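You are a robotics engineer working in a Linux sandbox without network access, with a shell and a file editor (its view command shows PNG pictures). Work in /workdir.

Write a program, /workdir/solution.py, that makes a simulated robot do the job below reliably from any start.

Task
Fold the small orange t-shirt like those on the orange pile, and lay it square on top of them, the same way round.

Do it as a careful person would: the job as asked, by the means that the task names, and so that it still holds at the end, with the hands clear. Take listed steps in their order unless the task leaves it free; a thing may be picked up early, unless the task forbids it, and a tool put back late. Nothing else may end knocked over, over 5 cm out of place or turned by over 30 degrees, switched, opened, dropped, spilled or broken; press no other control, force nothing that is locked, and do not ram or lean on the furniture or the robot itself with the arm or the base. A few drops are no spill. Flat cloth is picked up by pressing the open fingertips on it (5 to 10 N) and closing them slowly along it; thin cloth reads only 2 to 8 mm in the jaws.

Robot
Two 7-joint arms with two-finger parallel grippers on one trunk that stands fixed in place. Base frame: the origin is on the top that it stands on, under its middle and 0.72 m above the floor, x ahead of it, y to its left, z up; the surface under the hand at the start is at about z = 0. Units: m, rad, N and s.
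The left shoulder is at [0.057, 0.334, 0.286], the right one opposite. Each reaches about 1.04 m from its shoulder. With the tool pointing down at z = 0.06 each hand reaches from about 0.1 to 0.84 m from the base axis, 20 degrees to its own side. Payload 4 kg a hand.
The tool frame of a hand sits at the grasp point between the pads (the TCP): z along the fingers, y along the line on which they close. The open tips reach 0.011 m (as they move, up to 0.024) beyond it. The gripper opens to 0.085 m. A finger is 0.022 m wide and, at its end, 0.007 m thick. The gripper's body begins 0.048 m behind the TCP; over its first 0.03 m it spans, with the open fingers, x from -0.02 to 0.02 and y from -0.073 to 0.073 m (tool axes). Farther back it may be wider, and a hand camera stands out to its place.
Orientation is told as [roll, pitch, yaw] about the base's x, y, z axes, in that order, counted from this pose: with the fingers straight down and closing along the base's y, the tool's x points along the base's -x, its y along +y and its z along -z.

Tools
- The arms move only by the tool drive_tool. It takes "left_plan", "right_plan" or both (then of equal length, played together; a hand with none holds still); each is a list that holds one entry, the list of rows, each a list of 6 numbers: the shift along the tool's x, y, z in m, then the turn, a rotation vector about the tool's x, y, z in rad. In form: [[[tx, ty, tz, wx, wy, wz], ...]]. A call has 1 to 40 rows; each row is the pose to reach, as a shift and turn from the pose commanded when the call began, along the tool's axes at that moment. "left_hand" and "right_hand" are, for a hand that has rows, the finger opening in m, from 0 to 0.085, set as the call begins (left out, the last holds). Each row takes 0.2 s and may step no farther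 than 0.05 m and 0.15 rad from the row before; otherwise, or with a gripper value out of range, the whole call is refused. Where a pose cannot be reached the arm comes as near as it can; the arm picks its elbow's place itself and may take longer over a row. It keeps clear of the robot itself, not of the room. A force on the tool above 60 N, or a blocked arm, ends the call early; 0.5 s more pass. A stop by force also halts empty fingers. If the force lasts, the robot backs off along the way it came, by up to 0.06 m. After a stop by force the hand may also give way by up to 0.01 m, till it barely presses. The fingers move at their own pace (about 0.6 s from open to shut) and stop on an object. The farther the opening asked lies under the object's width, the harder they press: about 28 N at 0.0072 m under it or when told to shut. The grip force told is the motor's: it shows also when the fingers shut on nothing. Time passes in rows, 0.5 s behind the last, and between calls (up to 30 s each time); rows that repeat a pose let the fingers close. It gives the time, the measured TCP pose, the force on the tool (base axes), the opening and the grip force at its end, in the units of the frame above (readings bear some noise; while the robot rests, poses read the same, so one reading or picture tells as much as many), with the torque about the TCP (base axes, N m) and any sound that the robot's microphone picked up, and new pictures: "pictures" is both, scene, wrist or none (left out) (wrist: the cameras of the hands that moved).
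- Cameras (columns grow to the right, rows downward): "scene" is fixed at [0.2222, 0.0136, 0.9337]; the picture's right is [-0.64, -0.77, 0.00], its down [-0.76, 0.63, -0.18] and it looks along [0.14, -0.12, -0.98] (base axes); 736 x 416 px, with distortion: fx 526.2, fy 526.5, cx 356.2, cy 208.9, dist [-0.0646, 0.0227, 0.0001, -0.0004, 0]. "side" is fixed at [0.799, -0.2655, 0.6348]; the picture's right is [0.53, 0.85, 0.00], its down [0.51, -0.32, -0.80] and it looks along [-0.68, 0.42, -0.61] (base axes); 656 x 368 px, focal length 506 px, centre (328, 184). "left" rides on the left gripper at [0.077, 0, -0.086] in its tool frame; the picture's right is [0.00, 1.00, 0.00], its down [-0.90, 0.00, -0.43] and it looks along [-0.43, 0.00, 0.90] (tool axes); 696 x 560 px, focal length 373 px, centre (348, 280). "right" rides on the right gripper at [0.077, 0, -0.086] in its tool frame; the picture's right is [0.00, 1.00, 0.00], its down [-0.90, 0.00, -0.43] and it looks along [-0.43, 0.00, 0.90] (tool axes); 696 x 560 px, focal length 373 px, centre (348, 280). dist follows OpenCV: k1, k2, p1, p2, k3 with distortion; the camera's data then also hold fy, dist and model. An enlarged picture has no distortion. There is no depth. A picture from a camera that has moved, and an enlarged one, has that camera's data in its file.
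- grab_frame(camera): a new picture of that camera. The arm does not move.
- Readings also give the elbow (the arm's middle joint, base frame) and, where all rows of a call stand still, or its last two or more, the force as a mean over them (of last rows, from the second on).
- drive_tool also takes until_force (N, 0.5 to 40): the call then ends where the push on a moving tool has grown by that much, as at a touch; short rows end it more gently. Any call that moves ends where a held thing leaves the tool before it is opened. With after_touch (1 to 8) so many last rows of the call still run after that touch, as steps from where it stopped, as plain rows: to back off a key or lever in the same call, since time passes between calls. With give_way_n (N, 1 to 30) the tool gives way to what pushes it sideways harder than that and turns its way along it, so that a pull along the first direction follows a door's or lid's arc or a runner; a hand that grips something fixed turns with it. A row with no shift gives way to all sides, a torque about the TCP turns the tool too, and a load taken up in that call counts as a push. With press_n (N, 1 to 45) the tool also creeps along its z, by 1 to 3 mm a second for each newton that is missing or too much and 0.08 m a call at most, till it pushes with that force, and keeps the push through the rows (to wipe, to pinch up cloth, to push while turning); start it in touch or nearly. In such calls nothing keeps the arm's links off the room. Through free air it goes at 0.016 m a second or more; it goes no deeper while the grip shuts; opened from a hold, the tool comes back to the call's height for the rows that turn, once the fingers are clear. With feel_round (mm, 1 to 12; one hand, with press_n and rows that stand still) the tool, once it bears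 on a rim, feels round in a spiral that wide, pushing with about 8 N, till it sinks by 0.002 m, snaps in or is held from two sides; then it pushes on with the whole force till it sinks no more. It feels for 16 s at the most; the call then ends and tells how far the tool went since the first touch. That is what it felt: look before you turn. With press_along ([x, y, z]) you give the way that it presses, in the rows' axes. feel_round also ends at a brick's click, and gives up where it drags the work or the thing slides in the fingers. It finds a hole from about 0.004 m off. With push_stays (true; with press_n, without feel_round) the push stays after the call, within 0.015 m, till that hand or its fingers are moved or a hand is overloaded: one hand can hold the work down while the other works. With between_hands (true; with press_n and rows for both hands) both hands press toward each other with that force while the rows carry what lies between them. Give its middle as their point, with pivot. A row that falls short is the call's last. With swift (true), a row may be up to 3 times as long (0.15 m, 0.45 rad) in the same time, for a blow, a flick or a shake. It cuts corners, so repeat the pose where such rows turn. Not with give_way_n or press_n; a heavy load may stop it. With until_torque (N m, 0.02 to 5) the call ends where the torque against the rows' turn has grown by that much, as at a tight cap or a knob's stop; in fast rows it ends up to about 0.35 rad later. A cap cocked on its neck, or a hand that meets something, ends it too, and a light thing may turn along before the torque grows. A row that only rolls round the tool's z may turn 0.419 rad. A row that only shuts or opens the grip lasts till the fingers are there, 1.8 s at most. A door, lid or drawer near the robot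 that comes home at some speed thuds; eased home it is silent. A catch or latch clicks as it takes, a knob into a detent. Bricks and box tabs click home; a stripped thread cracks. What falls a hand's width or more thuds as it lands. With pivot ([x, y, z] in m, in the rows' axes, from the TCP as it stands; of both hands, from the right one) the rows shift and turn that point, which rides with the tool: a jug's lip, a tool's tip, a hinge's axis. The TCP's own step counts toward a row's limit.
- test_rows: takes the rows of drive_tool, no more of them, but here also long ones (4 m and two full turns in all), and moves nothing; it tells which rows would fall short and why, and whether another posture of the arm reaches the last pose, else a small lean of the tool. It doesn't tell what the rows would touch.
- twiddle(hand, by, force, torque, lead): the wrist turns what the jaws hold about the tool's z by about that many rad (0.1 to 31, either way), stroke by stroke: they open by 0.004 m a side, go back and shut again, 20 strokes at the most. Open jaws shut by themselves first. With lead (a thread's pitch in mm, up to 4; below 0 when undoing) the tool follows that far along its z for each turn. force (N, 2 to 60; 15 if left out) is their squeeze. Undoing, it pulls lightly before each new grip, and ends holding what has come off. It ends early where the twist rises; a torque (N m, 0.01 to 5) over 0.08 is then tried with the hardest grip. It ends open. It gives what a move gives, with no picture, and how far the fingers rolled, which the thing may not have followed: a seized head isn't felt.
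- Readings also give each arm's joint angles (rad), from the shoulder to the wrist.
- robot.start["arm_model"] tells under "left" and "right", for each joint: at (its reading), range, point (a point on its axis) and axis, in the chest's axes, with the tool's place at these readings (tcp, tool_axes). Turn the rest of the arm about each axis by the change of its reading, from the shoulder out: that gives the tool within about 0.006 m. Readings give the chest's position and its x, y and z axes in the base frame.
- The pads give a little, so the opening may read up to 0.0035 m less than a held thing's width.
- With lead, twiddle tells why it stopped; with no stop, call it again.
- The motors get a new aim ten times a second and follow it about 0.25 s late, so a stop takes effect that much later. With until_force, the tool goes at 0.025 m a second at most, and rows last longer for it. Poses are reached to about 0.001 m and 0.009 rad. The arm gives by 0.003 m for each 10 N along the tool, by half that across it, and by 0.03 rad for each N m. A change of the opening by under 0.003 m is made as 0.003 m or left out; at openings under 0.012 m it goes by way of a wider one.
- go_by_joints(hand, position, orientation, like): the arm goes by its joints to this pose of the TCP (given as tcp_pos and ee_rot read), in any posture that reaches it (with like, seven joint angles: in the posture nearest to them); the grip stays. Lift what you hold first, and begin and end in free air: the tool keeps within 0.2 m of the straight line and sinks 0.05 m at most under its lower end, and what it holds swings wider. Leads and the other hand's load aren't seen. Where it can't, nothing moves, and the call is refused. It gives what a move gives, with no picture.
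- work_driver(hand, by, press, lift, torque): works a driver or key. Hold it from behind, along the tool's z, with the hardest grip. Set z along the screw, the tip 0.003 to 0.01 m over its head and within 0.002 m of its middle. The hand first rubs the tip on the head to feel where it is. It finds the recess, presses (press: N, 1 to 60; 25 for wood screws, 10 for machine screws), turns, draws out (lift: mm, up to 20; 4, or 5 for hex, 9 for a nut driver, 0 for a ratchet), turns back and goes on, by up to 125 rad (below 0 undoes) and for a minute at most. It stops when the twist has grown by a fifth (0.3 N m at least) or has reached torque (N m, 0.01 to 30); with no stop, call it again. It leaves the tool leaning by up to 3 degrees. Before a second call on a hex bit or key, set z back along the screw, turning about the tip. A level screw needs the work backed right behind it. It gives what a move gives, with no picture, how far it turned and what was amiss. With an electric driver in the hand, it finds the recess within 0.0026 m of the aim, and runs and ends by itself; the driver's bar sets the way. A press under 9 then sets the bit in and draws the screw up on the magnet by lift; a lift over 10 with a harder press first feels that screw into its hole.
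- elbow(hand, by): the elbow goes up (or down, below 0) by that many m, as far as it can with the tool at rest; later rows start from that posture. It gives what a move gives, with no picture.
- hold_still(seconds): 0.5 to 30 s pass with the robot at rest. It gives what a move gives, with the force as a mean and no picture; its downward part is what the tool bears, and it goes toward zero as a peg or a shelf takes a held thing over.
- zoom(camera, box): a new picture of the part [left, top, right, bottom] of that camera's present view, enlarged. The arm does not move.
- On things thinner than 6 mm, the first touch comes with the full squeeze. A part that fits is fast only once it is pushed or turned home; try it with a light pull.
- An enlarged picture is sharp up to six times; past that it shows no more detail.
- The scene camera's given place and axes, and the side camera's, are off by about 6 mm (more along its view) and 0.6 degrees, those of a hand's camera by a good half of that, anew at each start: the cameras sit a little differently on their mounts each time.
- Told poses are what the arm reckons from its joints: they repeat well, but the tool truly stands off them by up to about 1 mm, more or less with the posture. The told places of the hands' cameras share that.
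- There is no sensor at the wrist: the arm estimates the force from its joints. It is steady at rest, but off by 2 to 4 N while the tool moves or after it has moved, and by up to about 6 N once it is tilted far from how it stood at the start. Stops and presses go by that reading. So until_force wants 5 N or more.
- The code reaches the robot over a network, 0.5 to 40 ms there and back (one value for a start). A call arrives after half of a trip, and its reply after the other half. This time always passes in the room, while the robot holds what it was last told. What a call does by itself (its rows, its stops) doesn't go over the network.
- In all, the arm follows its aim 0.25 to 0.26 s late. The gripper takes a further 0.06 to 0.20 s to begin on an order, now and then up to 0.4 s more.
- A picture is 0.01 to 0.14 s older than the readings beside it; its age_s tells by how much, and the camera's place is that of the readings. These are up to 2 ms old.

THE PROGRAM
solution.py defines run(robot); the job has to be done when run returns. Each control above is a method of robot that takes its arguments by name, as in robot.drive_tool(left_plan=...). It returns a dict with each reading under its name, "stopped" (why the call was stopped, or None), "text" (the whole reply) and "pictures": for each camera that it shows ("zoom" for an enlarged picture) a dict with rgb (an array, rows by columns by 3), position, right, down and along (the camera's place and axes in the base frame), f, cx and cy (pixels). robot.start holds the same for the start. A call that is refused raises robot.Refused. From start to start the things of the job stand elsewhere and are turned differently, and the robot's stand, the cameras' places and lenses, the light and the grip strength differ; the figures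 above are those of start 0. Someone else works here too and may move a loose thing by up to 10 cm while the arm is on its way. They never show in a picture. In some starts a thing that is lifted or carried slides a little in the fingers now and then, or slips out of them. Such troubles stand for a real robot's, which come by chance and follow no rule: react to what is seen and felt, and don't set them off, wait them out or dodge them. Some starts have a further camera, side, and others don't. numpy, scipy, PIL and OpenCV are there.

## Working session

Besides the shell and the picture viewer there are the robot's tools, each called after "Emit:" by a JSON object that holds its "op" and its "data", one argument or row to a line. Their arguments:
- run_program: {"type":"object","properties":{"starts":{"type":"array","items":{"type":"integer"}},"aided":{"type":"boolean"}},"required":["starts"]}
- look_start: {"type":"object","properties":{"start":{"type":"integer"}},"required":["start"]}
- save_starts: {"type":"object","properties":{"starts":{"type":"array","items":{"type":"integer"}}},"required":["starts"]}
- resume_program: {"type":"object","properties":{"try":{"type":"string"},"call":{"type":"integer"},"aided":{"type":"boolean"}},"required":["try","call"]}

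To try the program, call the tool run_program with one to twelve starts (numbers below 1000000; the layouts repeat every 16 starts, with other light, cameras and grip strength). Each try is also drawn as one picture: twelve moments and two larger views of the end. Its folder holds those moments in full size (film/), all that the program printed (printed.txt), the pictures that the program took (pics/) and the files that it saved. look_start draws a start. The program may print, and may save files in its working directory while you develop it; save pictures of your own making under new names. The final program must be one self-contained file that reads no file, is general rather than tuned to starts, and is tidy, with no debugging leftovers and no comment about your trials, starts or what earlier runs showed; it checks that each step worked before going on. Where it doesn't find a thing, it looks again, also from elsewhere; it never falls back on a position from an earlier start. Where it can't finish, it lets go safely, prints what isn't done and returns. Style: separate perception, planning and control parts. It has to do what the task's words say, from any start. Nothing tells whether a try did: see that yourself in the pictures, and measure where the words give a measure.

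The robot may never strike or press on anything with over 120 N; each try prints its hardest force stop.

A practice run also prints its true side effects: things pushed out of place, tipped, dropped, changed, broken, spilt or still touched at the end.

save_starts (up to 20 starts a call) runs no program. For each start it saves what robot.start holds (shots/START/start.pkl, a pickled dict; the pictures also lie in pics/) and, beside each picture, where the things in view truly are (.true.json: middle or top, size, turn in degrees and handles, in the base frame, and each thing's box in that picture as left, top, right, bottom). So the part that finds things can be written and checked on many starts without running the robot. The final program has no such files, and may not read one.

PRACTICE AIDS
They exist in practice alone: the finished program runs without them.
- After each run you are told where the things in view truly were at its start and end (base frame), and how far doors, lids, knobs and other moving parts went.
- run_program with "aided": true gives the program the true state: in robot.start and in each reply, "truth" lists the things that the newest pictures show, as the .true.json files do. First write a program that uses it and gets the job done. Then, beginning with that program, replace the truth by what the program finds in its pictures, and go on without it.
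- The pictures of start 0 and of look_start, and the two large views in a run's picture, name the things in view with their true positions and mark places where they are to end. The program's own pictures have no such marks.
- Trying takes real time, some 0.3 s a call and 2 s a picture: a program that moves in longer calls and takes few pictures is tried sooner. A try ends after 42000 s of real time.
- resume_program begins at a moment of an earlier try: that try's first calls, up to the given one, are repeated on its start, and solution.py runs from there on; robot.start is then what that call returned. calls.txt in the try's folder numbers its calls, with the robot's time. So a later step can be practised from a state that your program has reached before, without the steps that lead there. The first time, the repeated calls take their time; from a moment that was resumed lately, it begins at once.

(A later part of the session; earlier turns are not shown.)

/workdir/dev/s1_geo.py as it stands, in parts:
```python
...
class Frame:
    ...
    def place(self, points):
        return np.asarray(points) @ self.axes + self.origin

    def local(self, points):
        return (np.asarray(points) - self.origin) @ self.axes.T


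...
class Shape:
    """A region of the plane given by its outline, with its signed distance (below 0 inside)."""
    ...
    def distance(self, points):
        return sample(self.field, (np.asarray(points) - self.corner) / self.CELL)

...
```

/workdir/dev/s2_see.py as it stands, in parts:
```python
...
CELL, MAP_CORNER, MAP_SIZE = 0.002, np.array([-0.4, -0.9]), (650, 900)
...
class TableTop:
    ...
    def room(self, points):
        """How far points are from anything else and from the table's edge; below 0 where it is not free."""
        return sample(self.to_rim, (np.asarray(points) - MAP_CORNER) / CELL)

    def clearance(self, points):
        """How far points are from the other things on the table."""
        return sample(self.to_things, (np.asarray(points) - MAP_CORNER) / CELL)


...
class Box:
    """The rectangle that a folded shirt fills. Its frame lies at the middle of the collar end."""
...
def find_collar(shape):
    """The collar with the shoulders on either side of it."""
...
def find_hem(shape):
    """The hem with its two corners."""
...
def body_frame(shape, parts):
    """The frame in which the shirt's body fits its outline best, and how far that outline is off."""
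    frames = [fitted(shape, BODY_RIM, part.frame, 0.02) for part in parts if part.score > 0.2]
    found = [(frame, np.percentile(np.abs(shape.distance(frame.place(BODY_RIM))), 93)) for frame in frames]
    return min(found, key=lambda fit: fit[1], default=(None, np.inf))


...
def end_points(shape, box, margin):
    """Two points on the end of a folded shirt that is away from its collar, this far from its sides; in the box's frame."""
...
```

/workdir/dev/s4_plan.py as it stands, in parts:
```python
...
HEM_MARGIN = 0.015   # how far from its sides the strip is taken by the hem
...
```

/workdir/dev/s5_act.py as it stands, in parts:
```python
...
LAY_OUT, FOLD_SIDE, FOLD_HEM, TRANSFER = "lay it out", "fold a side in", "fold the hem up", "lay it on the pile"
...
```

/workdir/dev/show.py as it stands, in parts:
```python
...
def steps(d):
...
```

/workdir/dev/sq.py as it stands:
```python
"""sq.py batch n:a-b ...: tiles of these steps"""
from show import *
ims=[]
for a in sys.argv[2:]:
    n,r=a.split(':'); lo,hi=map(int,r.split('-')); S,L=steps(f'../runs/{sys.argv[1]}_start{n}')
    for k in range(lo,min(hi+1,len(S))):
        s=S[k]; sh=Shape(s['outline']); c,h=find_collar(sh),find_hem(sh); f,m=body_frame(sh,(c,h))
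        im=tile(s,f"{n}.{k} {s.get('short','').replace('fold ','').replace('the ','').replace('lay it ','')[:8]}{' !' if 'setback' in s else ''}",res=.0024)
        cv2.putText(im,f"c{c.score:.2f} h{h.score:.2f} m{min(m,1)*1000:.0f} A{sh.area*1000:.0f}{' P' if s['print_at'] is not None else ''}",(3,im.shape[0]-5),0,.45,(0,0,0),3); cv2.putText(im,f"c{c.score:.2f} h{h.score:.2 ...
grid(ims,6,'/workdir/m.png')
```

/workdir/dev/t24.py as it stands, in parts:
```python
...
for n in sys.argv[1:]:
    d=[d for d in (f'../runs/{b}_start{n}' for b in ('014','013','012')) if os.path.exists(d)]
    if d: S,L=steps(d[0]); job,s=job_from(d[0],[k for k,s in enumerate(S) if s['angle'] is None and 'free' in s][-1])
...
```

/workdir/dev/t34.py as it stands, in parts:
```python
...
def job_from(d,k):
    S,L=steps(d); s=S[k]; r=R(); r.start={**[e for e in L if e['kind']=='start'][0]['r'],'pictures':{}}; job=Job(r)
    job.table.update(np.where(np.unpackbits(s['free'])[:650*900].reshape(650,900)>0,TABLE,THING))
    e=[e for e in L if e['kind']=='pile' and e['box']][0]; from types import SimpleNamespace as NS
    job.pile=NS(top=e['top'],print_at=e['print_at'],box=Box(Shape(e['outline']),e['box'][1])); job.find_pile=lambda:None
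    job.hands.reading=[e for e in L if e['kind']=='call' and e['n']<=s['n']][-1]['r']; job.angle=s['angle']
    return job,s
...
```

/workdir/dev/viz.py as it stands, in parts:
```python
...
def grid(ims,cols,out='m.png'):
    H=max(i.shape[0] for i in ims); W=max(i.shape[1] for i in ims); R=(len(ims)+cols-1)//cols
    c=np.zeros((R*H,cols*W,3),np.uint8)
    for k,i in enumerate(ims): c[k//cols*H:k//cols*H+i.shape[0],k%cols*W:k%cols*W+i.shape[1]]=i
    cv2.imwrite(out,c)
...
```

View /workdir/runs/018_start1013/film.png

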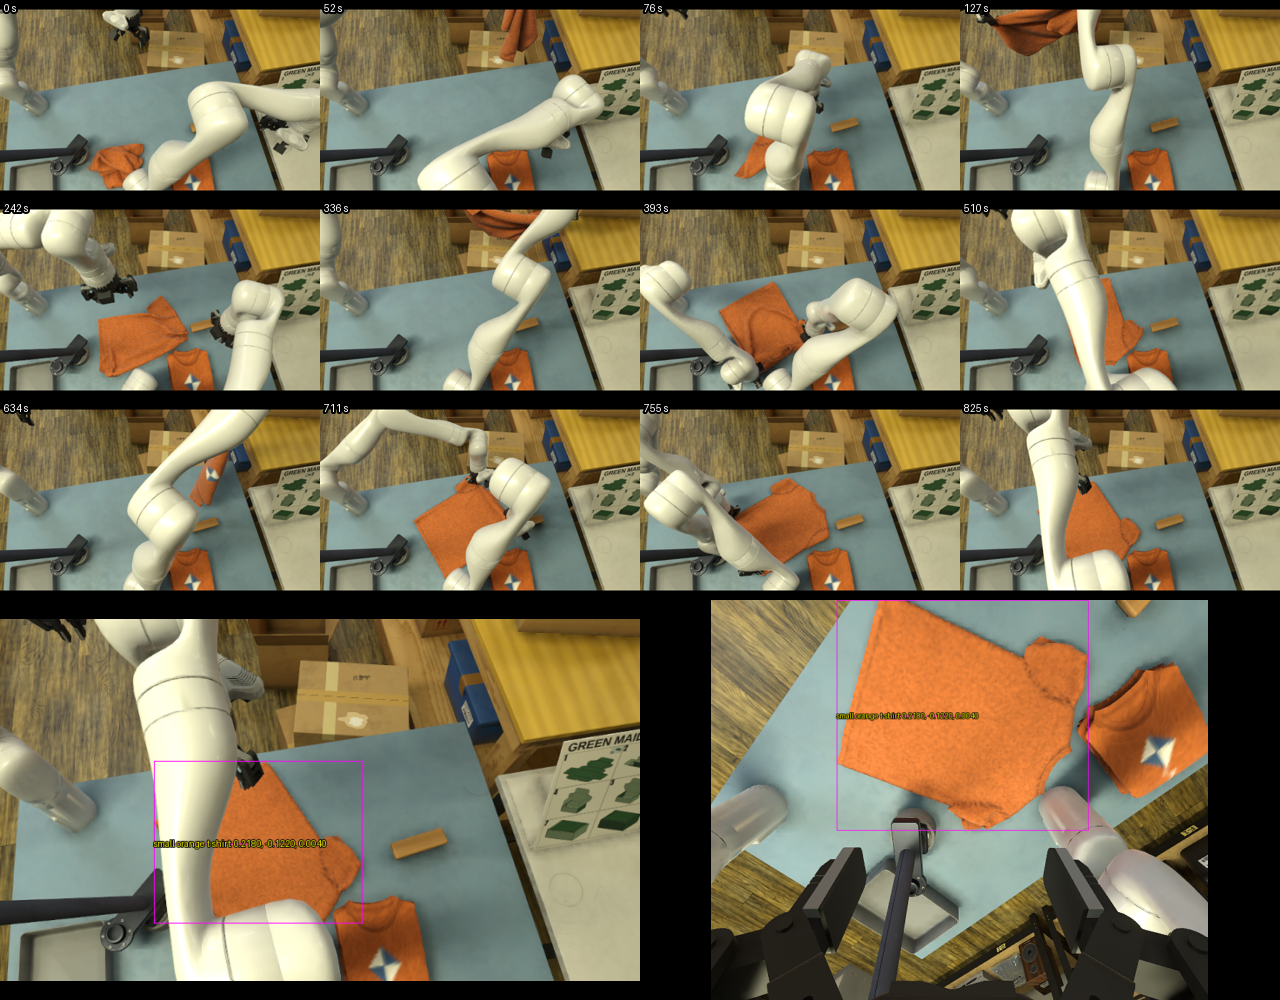

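```bash
cd /workdir/dev; export OMP_NUM_THREADS=1 OPENBLAS_NUM_THREADS=1; cat s2_see.py
```

```text
# =========================================================================== perception: pictures

UNSEEN, THING, TABLE, CLOTH, WHITE = range(5)
CELL, MAP_CORNER, MAP_SIZE = 0.002, np.array([-0.4, -0.9]), (650, 900)
MAP = (MAP_CORNER + CELL * np.moveaxis(np.indices(MAP_SIZE), 0, -1)).astype(np.float32)


def distance_to(mask):
    """How many cells each cell lies from the mask."""
    return cv2.distanceTransform((~mask).astype(np.uint8), cv2.DIST_L2, 5)


def map_mask(polygon):
    mask = np.zeros(MAP_SIZE, np.uint8)
    cv2.fillPoly(mask, [np.round((polygon - MAP_CORNER)[:, ::-1] / CELL).astype(np.int32)], 1)
    return mask > 0


def label_pixels(rgb, hidden):
    """Sorts pixels by how their colour differs from the table's, which is the cool one in the picture.
    Where the red is overexposed, it is taken to be the cloth's if the green and the blue fit."""
    colour = cv2.GaussianBlur(rgb.astype(np.float32), (0, 0), 0.8) + 4
    red, yellow = np.moveaxis(np.log(colour[..., :2] / colour[..., 1:]), -1, 0)
    warmth = cv2.GaussianBlur(red + yellow, (0, 0), 1.5)
    cool = (warmth < 0.3) & (colour[..., 1] > 40) & ~hidden
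    if cool.sum() < 2000:
        return np.full(hidden.shape, UNSEEN, np.uint8)
    red, yellow = red - np.percentile(red[cool], 35), yellow - np.median(yellow[cool])
    glaring = colour[..., 0] > 249
    guessed = glaring & (red < 0.7) & (yellow > 0.35) & (colour[..., 1] < 0.95 * np.percentile(colour[cool][:, 1], 80))
    red[guessed] = 0.7
    parts = ndimage.label(ndimage.binary_opening((red > 0.53) & (yellow > 0.3) & ~hidden))[0]
    core, around = np.zeros_like(hidden), np.zeros_like(hidden)
    for index in np.flatnonzero(np.bincount(parts.ravel())[1:] > 300) + 1:
        part = parts == index
        ring = (np.abs(distance_to(part) - 18) < 12) & (parts == 0) & ~hidden
        sure = guessed[part].mean() < 0.5 or distance_to(~part).max() > 22
        if sure and 0.58 < red[part].mean() < 0.97 and cool[ring].sum() > 0.45 * ring.sum() + 100:
            core, around = core | part, around | (ring & cool)
    if not core.any():
        return np.full(hidden.shape, UNSEEN, np.uint8)
    table, away = np.median(colour[around], 0), distance_to(core)
    white = colour[..., 0] > max(0.85 * np.median(colour[core][:, 0]), 1.35 * table[0])
    white = (white & (red > np.median(red[around]) + 0.1) & (yellow < 0.33)) | (glaring & (colour[..., 2] > 225))
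    labels = np.full(hidden.shape, THING, np.uint8)
    labels[(warmth < np.median(warmth[around]) + 0.11) & (colour[..., 1] > 0.35 * table[1])] = TABLE
    labels[ndimage.binary_opening(white) & (away < 20)] = WHITE
    labels[(red > np.median(red[core]) - 0.26) & (yellow > 0.25) & (away < 4)] = CLOTH
    labels[hidden] = UNSEEN
    return labels


class View:
    """One picture with its pixels labelled; what the robot itself hides counts as unseen."""

    def __init__(self, picture, centres, radii):
        self.picture, self.position = picture, np.array(picture["position"], float)
        self.axes = np.array([picture[name] for name in ("right", "down", "along")], float)
        rows, columns = picture["rgb"].shape[:2]
        v, u = np.mgrid[1.5:rows:4, 1.5:columns:4]
        rays = at_height(np.stack([u - picture["cx"], v - picture["cy"]], -1), picture["f"]) @ self.axes
        hidden = behind_balls(self.position, rays / norm(rays)[..., None], centres, radii)
        self.labels = label_pixels(picture["rgb"], np.kron(hidden, np.ones((4, 4)))[:rows, :columns] > 0)

    def labels_at(self, points, z):
        """The labels of a grid of points on the level at this height."""
        picture = self.picture
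        seen = (at_height(points, z) - self.position) @ self.axes.T
        depth = np.maximum(seen[..., 2], 1e-3)
        x, y = np.clip(seen[..., 0] / depth, -1.2, 1.2), np.clip(seen[..., 1] / depth, -1.2, 1.2)
        if picture.get("dist") is not None:
            k1, k2, p1, p2, k3 = (list(picture["dist"]) + [0.0] * 5)[:5]
            r = x * x + y * y
            radial = 1 + r * (k1 + r * (k2 + r * k3))
            x, y = (x * radial + 2 * p1 * x * y + p2 * (r + 2 * x * x),
                    y * radial + p1 * (r + 2 * y * y) + 2 * p2 * x * y)
        u = np.where(seen[..., 2] > 0.02, picture["cx"] + picture["f"] * x, -9)
        v = picture["cy"] + picture.get("fy", picture["f"]) * y
        return cv2.remap(self.labels, u.astype(np.float32), v.astype(np.float32), cv2.INTER_NEAREST)

    def onto_level(self, points, z):
        """Where points are seen to lie on the level at this height."""
        rays = points - self.position
        return (self.position + rays * (z - self.position[2]) / rays[..., 2:])[..., :2]


def from_above(views, z=0.004, pile=None):
    """A map of labels from some views, the first ones counting first. The pile's cloth is left out."""
    labels = np.zeros(MAP_SIZE, np.uint8)
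    for view in views:
        seen = view.labels_at(MAP, z)
        if pile is not None:
            rim = pile.box.rim(0.012)
            shadow = np.vstack([rim, view.onto_level(at_height(rim, pile.top), z)]).astype(np.float32)
            seen[map_mask(cv2.convexHull(shadow)[:, 0]) & (seen >= CLOTH)] = THING
        labels = np.where(labels == UNSEEN, seen, labels)
    return labels


class Patch:
    """A piece of orange cloth on a map: its shape, where it runs out of sight and where its print shows."""

    def __init__(self, cells, labels):
        self.shape = Shape(MAP_CORNER + CELL * cells)
        self.cut = MAP_CORNER + CELL * cells[distance_to(labels == UNSEEN)[tuple(cells.T)] < 3]
        self.whole = len(self.cut) < 4
        inside = map_mask(self.shape.outline)
        marks, count = ndimage.label(inside & (labels != CLOTH) & (labels != UNSEEN))
        white = ndimage.sum(labels == WHITE, marks, np.arange(1, count + 1)) * CELL ** 2
        shows = count > 0 and white.max() > 1e-4
        self.print_at = MAP[marks == 1 + np.argmax(white)].mean(0).astype(float) if shows else None


def patches_on(labels, parted=False):
    """The pieces of cloth on a map, the largest first. With `parted`, those that only touch count as two."""
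    cloth = labels == CLOTH
    near_print = distance_to((labels == WHITE) & (distance_to(cloth) < 3)) < 18
    closed = distance_to(distance_to(cloth) > 18) > 18
    mask = ndimage.binary_opening(ndimage.binary_fill_holes(cloth | (closed & near_print)), iterations=2)
    if parted:
        cores = ndimage.label(distance_to(~mask) > 0.06 / CELL)[0]
        nearest = cores[tuple(ndimage.distance_transform_edt(cores == 0, return_indices=True)[1])]
        mask &= ndimage.maximum_filter(nearest, 3) == ndimage.minimum_filter(nearest, 3)
    outlines = cv2.findContours(mask.astype(np.uint8), cv2.RETR_EXTERNAL, cv2.CHAIN_APPROX_NONE)[0]
    outlines = sorted(outlines, key=cv2.contourArea, reverse=True)[:4]
    return [Patch(o[:, 0, ::-1], labels) for o in outlines if cv2.contourArea(o) * CELL ** 2 > 0.004]


class TableTop:
    """Where the table is known to be free, but for the shirt itself."""

    def __init__(self):
        self.bare, self.free = np.zeros(MAP_SIZE, bool), np.zeros(MAP_SIZE, bool)
        self.to_rim = self.to_things = None

    def update(self, labels, shirt=None):
        free = labels == TABLE
        self.bare |= cv2.medianBlur(free.astype(np.uint8), 9) > 0
        if shirt is not None:
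            free |= distance_to(map_mask(shirt.shape.outline)) < 6
        self.free = np.where(labels == UNSEEN, self.free, free)
        outlines = cv2.findContours(self.bare.astype(np.uint8), cv2.RETR_EXTERNAL, cv2.CHAIN_APPROX_SIMPLE)[0]
        top = np.zeros(MAP_SIZE, np.uint8)
        if outlines:
            cv2.fillConvexPoly(top, cv2.convexHull(max(outlines, key=cv2.contourArea)), 1)
        smooth = (cv2.medianBlur(self.free.astype(np.uint8), 9) & top) > 0
        self.to_rim = (distance_to(~smooth) - distance_to(smooth)) * np.float32(CELL)
        self.to_things = distance_to(~smooth & (distance_to(top == 0) > 10)) * np.float32(CELL)

    def room(self, points):
        """How far points are from anything else and from the table's edge; below 0 where it is not free."""
        return sample(self.to_rim, (np.asarray(points) - MAP_CORNER) / CELL)

    def clearance(self, points):
        """How far points are from the other things on the table."""
        return sample(self.to_things, (np.asarray(points) - MAP_CORNER) / CELL)


# =========================================================================== perception: folded shirts

class Box:
    """The rectangle that a folded shirt fills. Its frame lies at the middle of the collar end."""
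    COLLAR = 0.012       # how far the collar's tips stand out of that end

    def __init__(self, shape, angle):
        edge = evenly(shape.outline, 0.003)
        directions = angle_of(np.roll(edge, -6, 0) - np.roll(edge, 6, 0))
        for window in (0.35, 0.2, 0.12, 0.12):
            off = wrap(4 * (directions - angle)) / 4
            angle += np.average(off, weights=np.exp(-(off / window) ** 2) + 1e-9)
        frame, steps = Frame(shape.middle, angle), np.arange(-0.32, 0.32, 0.001)
        inside = shape.distance(frame.place(np.stack(np.meshgrid(steps, steps, indexing="ij"), -1))) < 0
        (left, right), (top, bottom) = self.usual_ends(inside.T, steps), self.usual_ends(inside, steps)
        self.frame = Frame(frame.place([(left + right) / 2, top - self.COLLAR]), angle)
        self.width, self.length = right - left, bottom - top + self.COLLAR
        self.middle = self.frame.place([0, self.length / 2])
        self.inside = evenly(self.rim(-0.022), 0.005)
        self.filled = float(np.mean(shape.distance(evenly(self.rim(-0.018), 0.005)) < 0))
        self.sticks_out = float(self.beyond(edge).max())

    @staticmethod
    def usual_ends(lines, steps):
        lines = lines[lines.sum(1) > 0.6 * np.percentile(lines.sum(1)[lines.any(1)], 70)]
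        return np.median(steps[lines.argmax(1)]), np.median(steps[::-1][lines[:, ::-1].argmax(1)])

    def rim(self, margin=0.0):
        x = self.width / 2 + margin
        top = -margin + (self.COLLAR if margin < 0 else 0)
        return self.frame.place([[-x, top], [x, top], [x, self.length + margin], [-x, self.length + margin]])

    def beyond(self, points):
        """How far points lie outside."""
        half = np.array([self.width, self.length]) / 2
        return (np.abs(self.frame.local(points) - [0, half[1]]) - half).max(-1)


def folded_box(patch):
    """The box of a folded shirt whose print shows, or None if the patch is no such thing. The print lies nearer to
    the fold than to the collar."""
    if patch.print_at is None:
        return None
    corners = cv2.boxPoints(cv2.minAreaRect(patch.shape.outline.astype(np.float32))).astype(float)
    along = max(map(unit, corners - np.roll(corners, 1, 0)), key=lambda side: side @ (patch.print_at - patch.shape.middle))
    box = Box(patch.shape, angle_of(along) - np.pi / 2)
    return box if box.filled > 0.85 and box.sticks_out < 0.04 and box.width < box.length < 0.32 else None


class Pile:
    """The pile of folded shirts, measured from two views taken side by side."""

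    def __init__(self, views, near):
        prints = [self.patch(view, 0.0, near).print_at for view in views]
        if any(point is None for point in prints):
            raise Setback("the print on the pile does not show")
        slopes = [(view.position[:2] - point) / view.position[2] for view, point in zip(views, prints)]
        apart = slopes[0] - slopes[1]
        self.top = float(np.clip((prints[1] - prints[0]) @ apart / (apart @ apart), 0.01, 0.2))
        self.print_at = prints[0] + self.top * slopes[0]
        self.seen = self.patch(views[0], self.top - 0.01, near)
        self.box = folded_box(self.seen)

    @staticmethod
    def patch(view, z, near):
        found = [p for p in patches_on(from_above([view], z), parted=True) if norm(p.shape.middle - near) < 0.2]
        if not found:
            raise Setback("the pile is not where it was")
        return min(found, key=lambda p: norm(p.shape.middle - near) + (p.print_at is None))


# =========================================================================== perception: the loose shirt

# The shirt's pattern, in m: across from its middle, and down from the collar's tips.
HALF_PATTERN = [(0.0, 0.016), (0.03, 0.012), (0.052, 0.0), (0.066, 0.011), (0.155, 0.049), (0.2, 0.069),
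                (0.25, 0.1), (0.2, 0.184), (0.16, 0.172), (0.157, 0.433)]
PATTERN = np.array(HALF_PATTERN + [(-x, y) for x, y in HALF_PATTERN[:0:-1]])
LENGTH, HALF_WIDTH = 0.433, 0.158
PRINT_SHIFT = -0.022    # where its print lies along the pile, from that of the shirts below, when it lies square
FLAT = Shape(PATTERN)
RIM = evenly(FLAT.outline, 0.005)
COLLAR_RIM = RIM[(np.abs(RIM[:, 0]) < 0.1) & (RIM[:, 1] < 0.1)]
HEM_RIM = RIM[RIM[:, 1] > LENGTH - 0.06]
BODY_RIM = RIM[(np.abs(RIM[:, 0]) < 0.13) | (RIM[:, 1] > 0.2)]


def fitted(shape, rim, frame, reach=0.012):
    """The frame, near the given one, in which these points of a rim lie best on the outline."""
    for scale in np.geomspace(reach, 0.005, 8):
        points = frame.place(rim)
        slope = np.stack([shape.distance(points + d) - shape.distance(points - d) for d in 0.002 * np.eye(2)], 1) / 0.004
        middle, off = points.mean(0), shape.distance(points)
        lever = (points - middle)[:, ::-1] * MIRROR
        weights = 1 / (1 + (off / scale) ** 2)
        rates = np.column_stack([slope, (lever * slope).sum(1)]) * weights[:, None]
        step = np.linalg.solve(rates.T @ rates + np.diag([0.3, 0.3, 0.003]), -rates.T @ (off * weights))
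        frame = Frame(Frame(middle + step[:2], step[2]).place(frame.origin - middle), frame.angle + step[2])
    return frame


def agreement(shape, points, tolerance):
    """The share of the points that lie on the outline."""
    return np.exp(-(shape.distance(points) / tolerance) ** 2).mean(-1)


def onto_outline(shape, point, direction, reach):
    """Where a line that comes from outside along this direction meets the outline near the point, or None."""
    line = point + np.outer(np.arange(-reach, reach, 0.001), direction)
    inside = shape.distance(line) < 0
    return line[np.argmax(inside)] if inside.any() and not inside[0] else None


# A part of the shirt that shows in its outline: how sure that is, the pattern's frame there, and pairs of spots by
# which to take it, each given on the table and on the pattern.
Part = namedtuple("Part", "score frame handles")
NO_PART = Part(0.0, None, [])


def find_collar(shape):
    """The collar with the shoulders on either side of it."""
    edge = evenly(shape.outline, 0.004)
    before, after = np.roll(edge, 14, 0), np.roll(edge, -14, 0)
    frames = [Frame((a + b) / 2, angle_of(b - a)) for a, b in zip(before, after)]
    rough = agreement(shape, np.array([frame.place(COLLAR_RIM - [0, 0.003]) for frame in frames]), 0.007)
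    peaks = np.flatnonzero(rough == ndimage.maximum_filter1d(rough, 15, mode="wrap"))
    found = []
    for i, squeeze in itertools.product(peaks[np.argsort(-rough[peaks])][:6], ([1.0, 1.0], [0.88, 1.0])):
        rim = COLLAR_RIM * squeeze
        frame = fitted(shape, rim, frames[i], 0.007)
        notch, *tips = shape.distance(frame.place(np.array([[0, 0.008], [-0.05, 0.008], [0.05, 0.008]]) * squeeze))
        score = squeeze[0] * agreement(shape, frame.place(rim), 0.004) * np.clip((notch - max(tips)) / 0.007, 0, 1)
        handles = [np.stack(pair, 1) for pair in itertools.product(*(shoulder_spots(shape, frame, side) for side in (-1, 1)))]
        if handles:
            found.append(Part(score * np.interp(np.abs(handles[0][1, :, 0]).mean(), (0.08, 0.13), (0.6, 1)), frame, handles))
    return max(found, key=lambda part: part.score, default=NO_PART)


def shoulder_spots(shape, frame, side):
    """Spots just inside a shoulder's edge, the first as far out as that edge runs true; each with its pattern point."""
    found = []
    for x in np.arange(0.08, 0.165, 0.01):
        point = np.array([side * x, np.interp(x, *np.transpose(HALF_PATTERN[:6]))])
        edge = onto_outline(shape, frame.place(point), frame.axes[1], 0.008 + 0.3 * (x - 0.06))
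        if edge is None:
            break
        found.append((edge + 0.009 * frame.axes[1], point + [0, 0.009]))
    return found[:max(1, len(found) - 2)][::-4]


def find_hem(shape):
    """The hem with its two corners."""
    found = []
    for (a, _, _), (b, _, _) in itertools.permutations(shape.tips(), 2):
        frame = Frame(Frame((a + b) / 2, angle_of(b - a)).place([0, -LENGTH]), angle_of(b - a))
        if abs(norm(b - a) - 2 * HALF_WIDTH + 0.01) < 0.035 and frame.local(shape.middle)[1] < LENGTH - 0.08:
            frame = fitted(shape, HEM_RIM, frame)
            points = np.array([[-1], [1]]) * [HALF_WIDTH - 0.014, 0] + [0, LENGTH - 0.008]
            corners = [corner_spot(shape, frame, point) for point in points]
            score = agreement(shape, frame.place(HEM_RIM), 0.012) * min(fit for _, fit in corners)
            found.append(Part(score, frame, [(np.array([spot for spot, _ in corners]), points)]))
    return max(found, key=lambda part: part.score, default=NO_PART)


def corner_spot(shape, frame, point):
    """Where a point of the pattern lies when the rim near it is fitted by itself, and how well that fits."""
    rim = RIM[norm(RIM - point) < 0.05]
    frame = fitted(shape, rim, frame, 0.02)
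    return frame.place(point), agreement(shape, frame.place(rim), 0.006)


def body_frame(shape, parts):
    """The frame in which the shirt's body fits its outline best, and how far that outline is off."""
    frames = [fitted(shape, BODY_RIM, part.frame, 0.02) for part in parts if part.score > 0.2]
    found = [(frame, np.percentile(np.abs(shape.distance(frame.place(BODY_RIM))), 93)) for frame in frames]
    return min(found, key=lambda fit: fit[1], default=(None, np.inf))


def sleeve_end(shape, frame, side):
    """The point of a sleeve that lies farthest out, in the shirt's frame."""
    edge = frame.local(shape.outline)
    edge = edge[edge[:, 1] < 0.22]
    return edge[np.argmax(side * edge[:, 0] - 0.15 * np.abs(edge[:, 1] - 0.08))]


def half_folded(shape, angle, side, crease):
    """For a shirt with this side folded in: its frame, and its crease's distance from the middle as a line over y."""
    rim = BODY_RIM[side * BODY_RIM[:, 0] < 0.06]
    frame = fitted(shape, rim, Frame(Frame(shape.middle, angle).place([0.04 * side, -0.21]), angle), 0.025)
    heights = np.linspace(0.07, 0.39, 7)
    edge = [onto_outline(shape, frame.place([side * crease, y]), -side * frame.axes[0], 0.028) for y in heights]
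    if agreement(shape, frame.place(rim), 0.012) < 0.65 or any(point is None for point in edge):
        return None
    return frame, np.polyfit(heights, np.abs(frame.local(edge)[:, 0]), 1)


def end_points(shape, box, margin):
    """Two points on the end of a folded shirt that is away from its collar, this far from its sides; in the box's frame."""
    points = []
    for side in (-1, 1):
        rim = onto_outline(shape, box.frame.place([side * box.width / 2, box.length - 0.04]), -side * box.frame.axes[0], 0.03)
        x = (side * box.width / 2 if rim is None else box.frame.local(rim)[0]) - side * margin
        end = onto_outline(shape, box.frame.place([x, box.length]), -box.frame.axes[1], 0.04)
        points.append([x, box.length if end is None else box.frame.local(end)[1]])
    return np.array(points)
```

```bash
cd /workdir/dev; export OMP_NUM_THREADS=1 OPENBLAS_NUM_THREADS=1; cat > t65.py <<'E'
from t49 import *
d=sys.argv[1]; ims=[]
for k in map(int,sys.argv[2:]):
    job,s=job_from(d,k); T=job.table; sh=Shape(s['outline'])
    im=np.zeros(MAP_SIZE+(3,),np.uint8); im[T.free]=(90,90,90); im[T.to_rim>0.022]=(160,160,160); im[(T.to_things<0.03)&(T.to_rim>0)]=(60,60,200)
    cv2.polylines(im,[np.round((sh.outline-MAP_CORNER)[:,::-1]/CELL).astype('i4')],True,(0,140,255),1)
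    if job.angle is not None:
        b=Box(sh,job.angle); P=b.frame.place(end_points(sh,b,HEM_MARGIN)-[0,.008]); print(k,P.round(3),T.room(P),T.clearance(P))
    ims.append(im[::-1,::-1][100:600,100:850].copy())
grid(ims,2,'/workdir/m.png')
E
python t65.py ../runs/018_start1013 9 11
```

```text
11 [[0.331 0.115]
 [0.44  0.031]] [0.037719   0.01738193] [0.037719   0.01738193]
```

View /workdir/m.png

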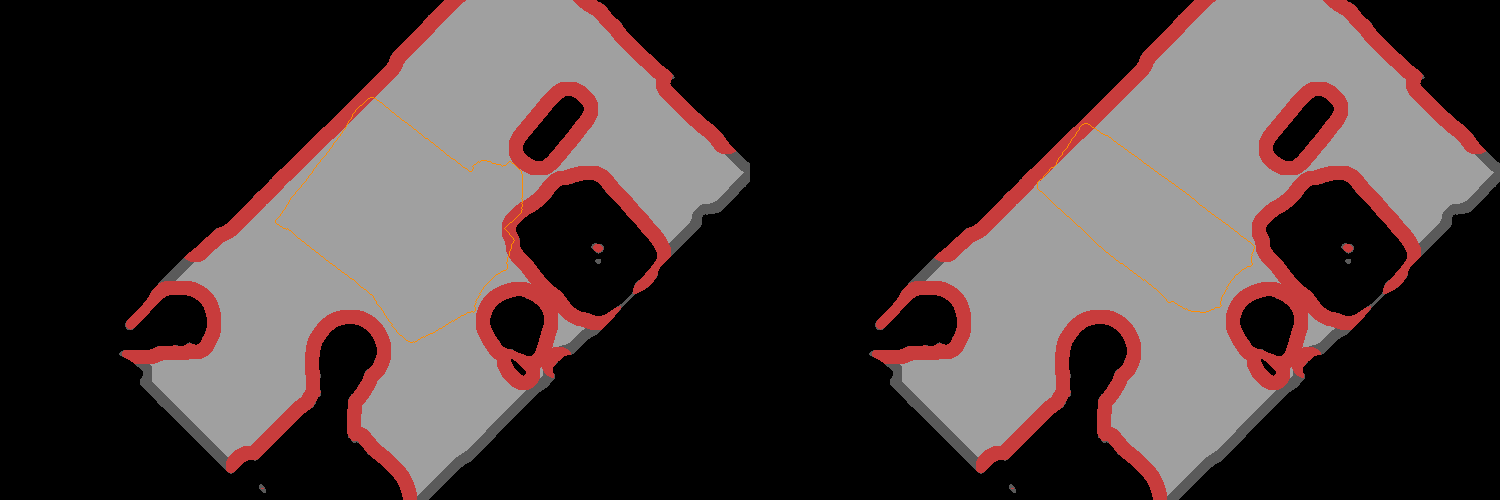

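```bash
cd /workdir/dev; export OMP_NUM_THREADS=1 OPENBLAS_NUM_THREADS=1; cat wrap.py; cat > t65.py <<'E'
from t49 import *
ims=[]
for a in sys.argv[1:]:
    b,n,k=a.split('.'); d=f'../runs/{b}_start{n}'
    job,s=job_from(d,int(k)); T=job.table; sh=Shape(s['outline'])
    im=np.zeros(MAP_SIZE+(3,),np.uint8); im[T.free]=(90,90,90); im[T.to_rim>0.022]=(160,160,160); im[(T.to_things<0.03)&(T.to_rim>0)]=(60,60,200)
    cv2.polylines(im,[np.round((sh.outline-MAP_CORNER)[:,::-1]/CELL).astype('i4')],True,(0,140,255),2)
    im=cv2.resize(im[::-1,::-1],None,fx=.45,fy=.45,interpolation=cv2.INTER_AREA); cv2.putText(im,a,(3,14),0,.5,(0,255,255),1); ims.append(im)
grid(ims,4,'/workdir/m.png')
E
python t65.py 018.1013.0 018.1013.3 018.1013.9 018.1013.17 018.1023.6 018.1022.13 018.1026.6 018.1003.8 018.1025.10 018.1011.17 018.1015.6 018.1018.6 018.1005.7 018.1008.10 018.1017.9 014.37.5
```

```text
# ---- development logging
import pickle, time, traceback
def _log(kind, **data):
    with open("log.pkl", "ab") as f:
        pickle.dump({"kind": kind, **data}, f)
def _pic(p):
    return {**{k: v for k, v in p.items() if k != "rgb"}, "jpg": cv2.imencode(".jpg", np.ascontiguousarray(p["rgb"][..., ::-1]), [1, 95])[1]}
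def _way(w):
    return np.r_[w.tip, w.yaw, w.lean]
class _Robot:
    def __init__(self, robot):
        self.robot, self.start, self.Refused, self.n, self.truth, self.film = robot, robot.start, robot.Refused, 0, robot.start.get("truth"), False
    def __getattr__(self, name):
        def call(**k):
            if self.film and name == "drive_tool" and "pictures" not in k and len((k.get("left_plan") or k["right_plan"])[0]) > 8:
                k["pictures"] = "both"
            try:
                r = getattr(self.robot, name)(**k)
            except self.Refused as e:
                _log("refused", name=name, text=str(e), args=k)
                raise
            self.n += 1
            self.truth = r.get("truth") or self.truth
            _log("call", name=name, n=self.n, args=k, r={a: b for a, b in r.items() if a not in ("pictures", "text")},
                 pics={c: _pic(p) for c, p in (r.get("pictures") or {}).items()})
            return r
        return call
def run(robot):
    t0 = time.time()
    robot = _Robot(robot)
    _log("start", r={a: b for a, b in robot.start.items() if a not in ("pictures", "text")})
    if not robot.start["pictures"]:
        robot.start = {**robot.start, "pictures": {**robot.grab_frame(camera="scene")["pictures"]}}
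    job = Job(robot)
    decide, carry_out, measure, take_off, names = job.next_step, job.hands.carry_out, job.measure_pile, job.take_off_pile, []
    def seen(outline, print_at=None, whole=True):
        _log("seen", n=robot.n, outline=outline, print_at=print_at, whole=whole, truth=robot.truth, angle=job.angle,
             free=np.packbits(job.table.to_rim > 0), t=job.hands.reading["time_s"], clock=time.time() - t0)
    def spy_step(patch):
        t = time.process_time()
        seen(patch.shape.outline, patch.print_at, patch.whole)
        step = name, plan, detail = decide(patch)
        names.append(detail if name == LAY_OUT else name)
        print("#" + names[-1])
        _log("plan", name=name, short=names[-1], cost=plan.cost, cpu=time.process_time() - t, refused=job.refused, grip=tuple(plan.grip),
             routes={h: np.array([_way(w) for w in [plan.pinch[h]] + plan.carry[h]]) for h in plan.pinch})
        return step
    def spy_take_off(stack):
        seen(job.pile.box.rim())
        _log("plan", name="off", short="off", routes={})
        if not TAKE_OFF:
            raise StopIteration
        take_off(stack)
    def spy_carry(plan):
        robot.film = True
        try:
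            carry_out(plan)
        finally:
            robot.film = False
    def spy_pile(spot):
        p = measure(spot)
        _log("pile", n=robot.n, top=p.top, print_at=p.print_at, outline=p.seen.shape.outline, truth=robot.truth,
             box=p.box and (p.box.frame.origin, p.box.frame.angle, p.box.width, p.box.length, p.box.sticks_out))
        return p
    job.next_step, job.hands.carry_out, job.measure_pile, job.take_off_pile = spy_step, spy_carry, spy_pile, spy_take_off
    import io, contextlib
    out = io.StringIO()
    with contextlib.redirect_stdout(out):
        try:
            configure(job, int(round(robot.start["left_tcp_pos"][0] * 1e4)) + int(round(robot.start["right_tcp_pos"][2] * 1e4)))
            for k in range(CAP):
                late = time.time() - t0 - 60 * MINUTES
                if late > 0 and (job.angle is None or late > 2100) and not job.on_pile:
                    patch = job.find_shirt()
                    seen(patch.shape.outline, patch.print_at, patch.whole)
                    break
                try:
                    if job.step():
                        print("DONE")
                        break
                except (Setback, robot.Refused) as trouble:
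                    _log("setback", text=str(trouble), n=robot.n)
                    print("setback:", trouble)
                    job.sites = []
        except StopIteration:
            pass
        except Exception:
            print("EXC", traceback.format_exc()[-400:])
    _log("end", text=out.getvalue())
    lines = [l for l in out.getvalue().splitlines() if l not in (LAY_OUT, FOLD_SIDE, FOLD_HEM, TRANSFER)]
    for a, b in ((FOLD_SIDE, "S"), (FOLD_HEM, "H"), (TRANSFER, "T"), ("#", ""), ("setback: the", "!"), ("take it off the pile", "off"),
                 ("on the pile: print off by", "p"), (" mm", ""), ("overhang", "o"), ("sticking out", "s"), (" degrees", "")):
        lines = [l.replace(a, b) for l in lines]
    print(" | ".join(lines)[-600:])
```

View /workdir/m.png

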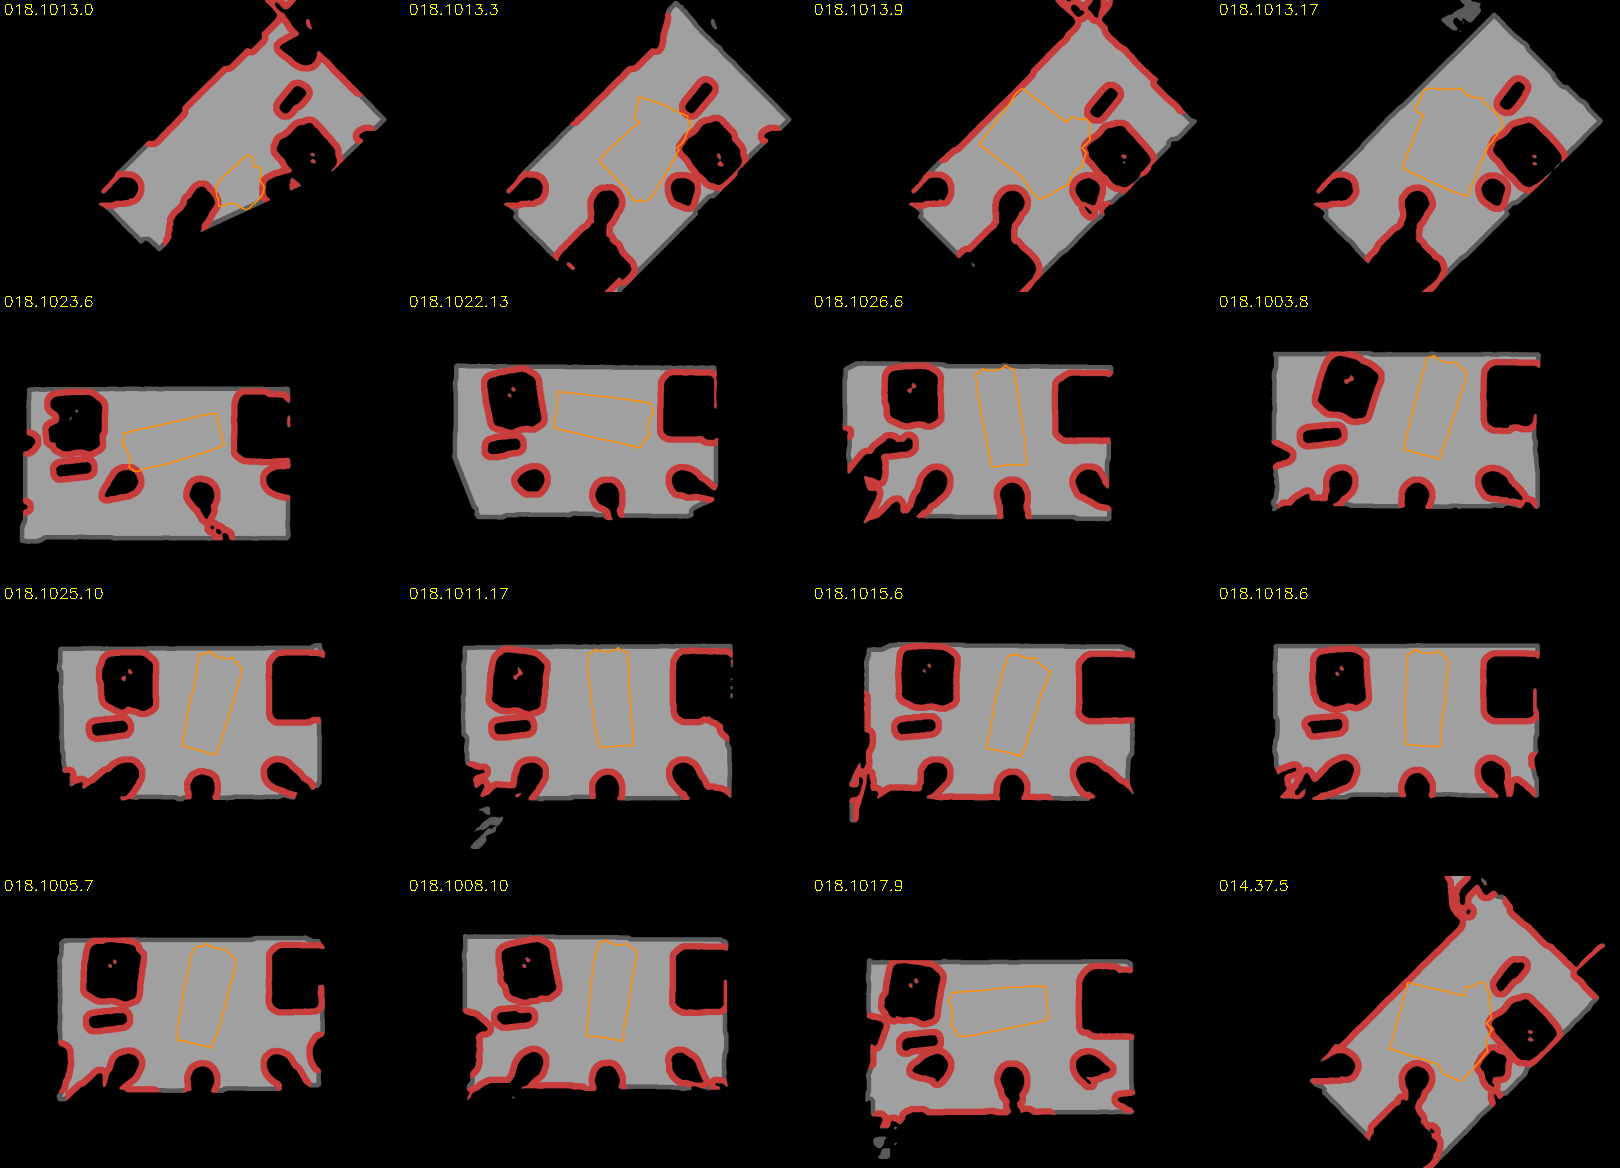

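```bash
cd /workdir/dev; export OMP_NUM_THREADS=1 OPENBLAS_NUM_THREADS=1; cat > t66.py <<'E'
"""t66.py: creases from the true neck line, commanded and achieved"""
from t36 import *
import glob
mm=lambda v:np.round(1000*np.asarray(v)).astype(int).tolist()
def edge(sh,F,side,y):
    xs=np.arange(0,.3,.001); i=np.flatnonzero(sh.distance(F.place(np.c_[side*xs,np.full(len(xs),y)]))<0); return xs[i[-1]] if len(i) else 0
def small(T): return [t for t in T if 'small' in t['name']][0]
rows=[]
for d in sorted(glob.glob('../runs/'+sys.argv[1])):
    S,L=steps(d)
    for k in range(len(S)-2):
        if [s.get('name') for s in S[k:k+2]]==[FOLD_SIDE]*2 and S[k]['angle'] is None and S[k+2]['angle'] is not None and S[k+2].get('name')!=FOLD_SIDE:
            sh=[Shape(s['outline']) for s in S[k:k+3]]; F,m=body_frame(sh[0],(find_collar(sh[0]),find_hem(sh[0])))
            nx=[F.local(small(s['truth'])['neck'][:2])[0] for s in S[k:k+3]]; hem=[s.get("short") for s in S[:k]][-1]=='hem'
            R=[sorted((F.local(r[:,:2]) for r in S[k+j]['routes'].values()),key=lambda r:r[0,1]) for j in (0,1)]; side=np.sign(R[0][0][0,0]); sd=(side,-side)
            cmd=[[sd[j]*((r[0,0]+r[-1,0])/2-(nx[j]-nx[0] if i==0 else 0)) for i,r in enumerate(R[j])] for j in (0,1)]
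            top=lambda j,st:np.mean([edge(sh[st],F,sd[j],y) for y in (.07,.11,.15)])-sd[j]*(nx[st]-nx[0])
            row=[hem,side,nx[0],side*(nx[1]-nx[0]),side*(nx[2]-nx[1]),sd[0]*R[0][0][0,0],cmd[0][0],top(0,1),top(0,2),sd[1]*R[1][0][0,0],cmd[1][0],top(1,2),cmd[0][1],edge(sh[2],F,sd[0],.39),cmd[1][1],edge(sh[2],F,sd[1],.39)]
            rows.append(row); print(d[8:11],d[-4:],int(hem),int(side),'neck',mm(row[2:5]),'1st pinch,cmd,got,end',mm(row[5:9]),'2nd',mm(row[9:12]),'hem',mm(row[12:]))
A=np.array(rows,float)
for h in (0,1):
    B=A[A[:,0]==h]; print(h,len(B),'1st end-cmd',mm([np.mean(B[:,8]-B[:,6]),np.std(B[:,8]-B[:,6])]),'2nd',mm([np.mean(B[:,11]-B[:,10]),np.std(B[:,11]-B[:,10])]),'means',mm(B[:,2:].mean(0)))
E
python t66.py '014*'; python t66.py '018*'
```

```text
014 rt32 1 1 neck [-3, 7, 0] 1st pinch,cmd,got,end [203, 99, 79, 71] 2nd [197, 110, 99] hem [94, 79, 87, 93]
014 rt34 0 -1 neck [18, 11, 5] 1st pinch,cmd,got,end [190, 97, 85, 82] 2nd [199, 106, 105] hem [93, 88, 75, 74]
014 rt34 0 -1 neck [4, 2, 5] 1st pinch,cmd,got,end [210, 100, 102, 98] 2nd [216, 96, 91] hem [92, 90, 76, 83]
014 rt36 1 1 neck [-5, 4, 1] 1st pinch,cmd,got,end [197, 98, 88, 87] 2nd [172, 96, 75] hem [94, 84, 77, 77]
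014 rt38 0 -1 neck [-2, 2, -5] 1st pinch,cmd,got,end [238, 108, 96, 100] 2nd [181, 92, 97] hem [94, 83, 85, 85]
014 rt40 0 1 neck [8, -1, -3] 1st pinch,cmd,got,end [198, 102, 96, 99] 2nd [190, 101, 94] hem [94, 90, 79, 76]
014 rt41 1 1 neck [7, 3, -9] 1st pinch,cmd,got,end [176, 98, 88, 83] 2nd [171, 97, 76] hem [96, 77, 82, 82]
014 rt43 0 -1 neck [4, 10, -5] 1st pinch,cmd,got,end [231, 104, 82, 88] 2nd [237, 116, 111] hem [92, 83, 87, 90]
014 rt44 0 -1 neck [-5, 7, -3] 1st pinch,cmd,got,end [234, 107, 95, 94] 2nd [222, 104, 100] hem [94, 77, 87, 85]
014 rt46 0 -1 neck [0, 6, -3] 1st pinch,cmd,got,end [232, 107, 89, 93] 2nd [211, 107, 103] hem [94, 93, 85, 92]
014 rt46 0 -1 neck [-3, 2, -3] 1st pinch,cmd,got,end [236, 108, 90, 93] 2nd [217, 109, 96] hem [94, 79, 87, 87]
014 rt47 0 1 neck [6, -7, 3] 1st pinch,cmd,got,end [197, 97, 93, 88] 2nd [202, 97, 100] hem [93, 77, 83, 87]
0 9 1st end-cmd [-10, 5] 2nd [-3, 5] means [3, 4, -1, 218, 103, 92, 93, 208, 103, 100, 93, 84, 83, 84]
1 3 1st end-cmd [-18, 8] 2nd [-18, 5] means [0, 5, -2, 192, 98, 85, 80, 180, 101, 83, 94, 80, 82, 84]
018 1003 0 -1 neck [0, 3, 6] 1st pinch,cmd,got,end [171, 107, 113, 111] 2nd [216, 88, 76] hem [95, 97, 70, 72]
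018 1005 1 -1 neck [-7, 0, -4] 1st pinch,cmd,got,end [166, 116, 103, 111] 2nd [196, 98, 87] hem [96, 103, 70, 66]
018 1008 0 -1 neck [-1, 3, -1] 1st pinch,cmd,got,end [171, 107, 91, 89] 2nd [186, 99, 91] hem [95, 75, 76, 84]
018 1011 0 -1 neck [0, 9, 8] 1st pinch,cmd,got,end [194, 106, 94, 80] 2nd [192, 94, 99] hem [94, 83, 69, 75]
018 1013 1 -1 neck [2, 10, -6] 1st pinch,cmd,got,end [176, 117, 95, 102] 2nd [204, 108, 85] hem [97, 96, 81, 77]
018 1015 1 -1 neck [1, 2, -3] 1st pinch,cmd,got,end [165, 115, 100, 102] 2nd [166, 96, 93] hem [95, 91, 73, 76]
018 1017 1 1 neck [1, 4, -8] 1st pinch,cmd,got,end [185, 116, 110, 106] 2nd [190, 96, 88] hem [96, 87, 73, 74]
018 1018 0 1 neck [11, 2, -10] 1st pinch,cmd,got,end [194, 107, 95, 104] 2nd [194, 95, 78] hem [95, 98, 69, 57]
018 1022 1 -1 neck [-1, 8, -4] 1st pinch,cmd,got,end [173, 116, 105, 104] 2nd [217, 100, 92] hem [96, 90, 73, 78]
018 1023 0 1 neck [18, -7, -4] 1st pinch,cmd,got,end [231, 106, 95, 94] 2nd [197, 91, 80] hem [94, 75, 72, 83]
018 1025 1 -1 neck [8, 5, -7] 1st pinch,cmd,got,end [187, 117, 105, 107] 2nd [182, 102, 84] hem [97, 99, 75, 63]
018 1026 0 -1 neck [1, 5, -7] 1st pinch,cmd,got,end [196, 106, 84, 87] 2nd [222, 100, 86] hem [94, 85, 69, 78]
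0 6 1st end-cmd [-12, 10] 2nd [-10, 7] means [5, 3, -1, 193, 106, 95, 94, 201, 95, 85, 94, 86, 71, 75]
1 6 1st end-cmd [-11, 3] 2nd [-12, 7] means [1, 5, -5, 175, 116, 103, 105, 192, 100, 88, 96, 94, 74, 72]
```

```bash
cd /workdir/dev; export OMP_NUM_THREADS=1 OPENBLAS_NUM_THREADS=1; python sq.py 018 1011:2-14 1022:2-11 1025:3-8 1017:3-7 1008:6-8
```

```text
(no output)
```

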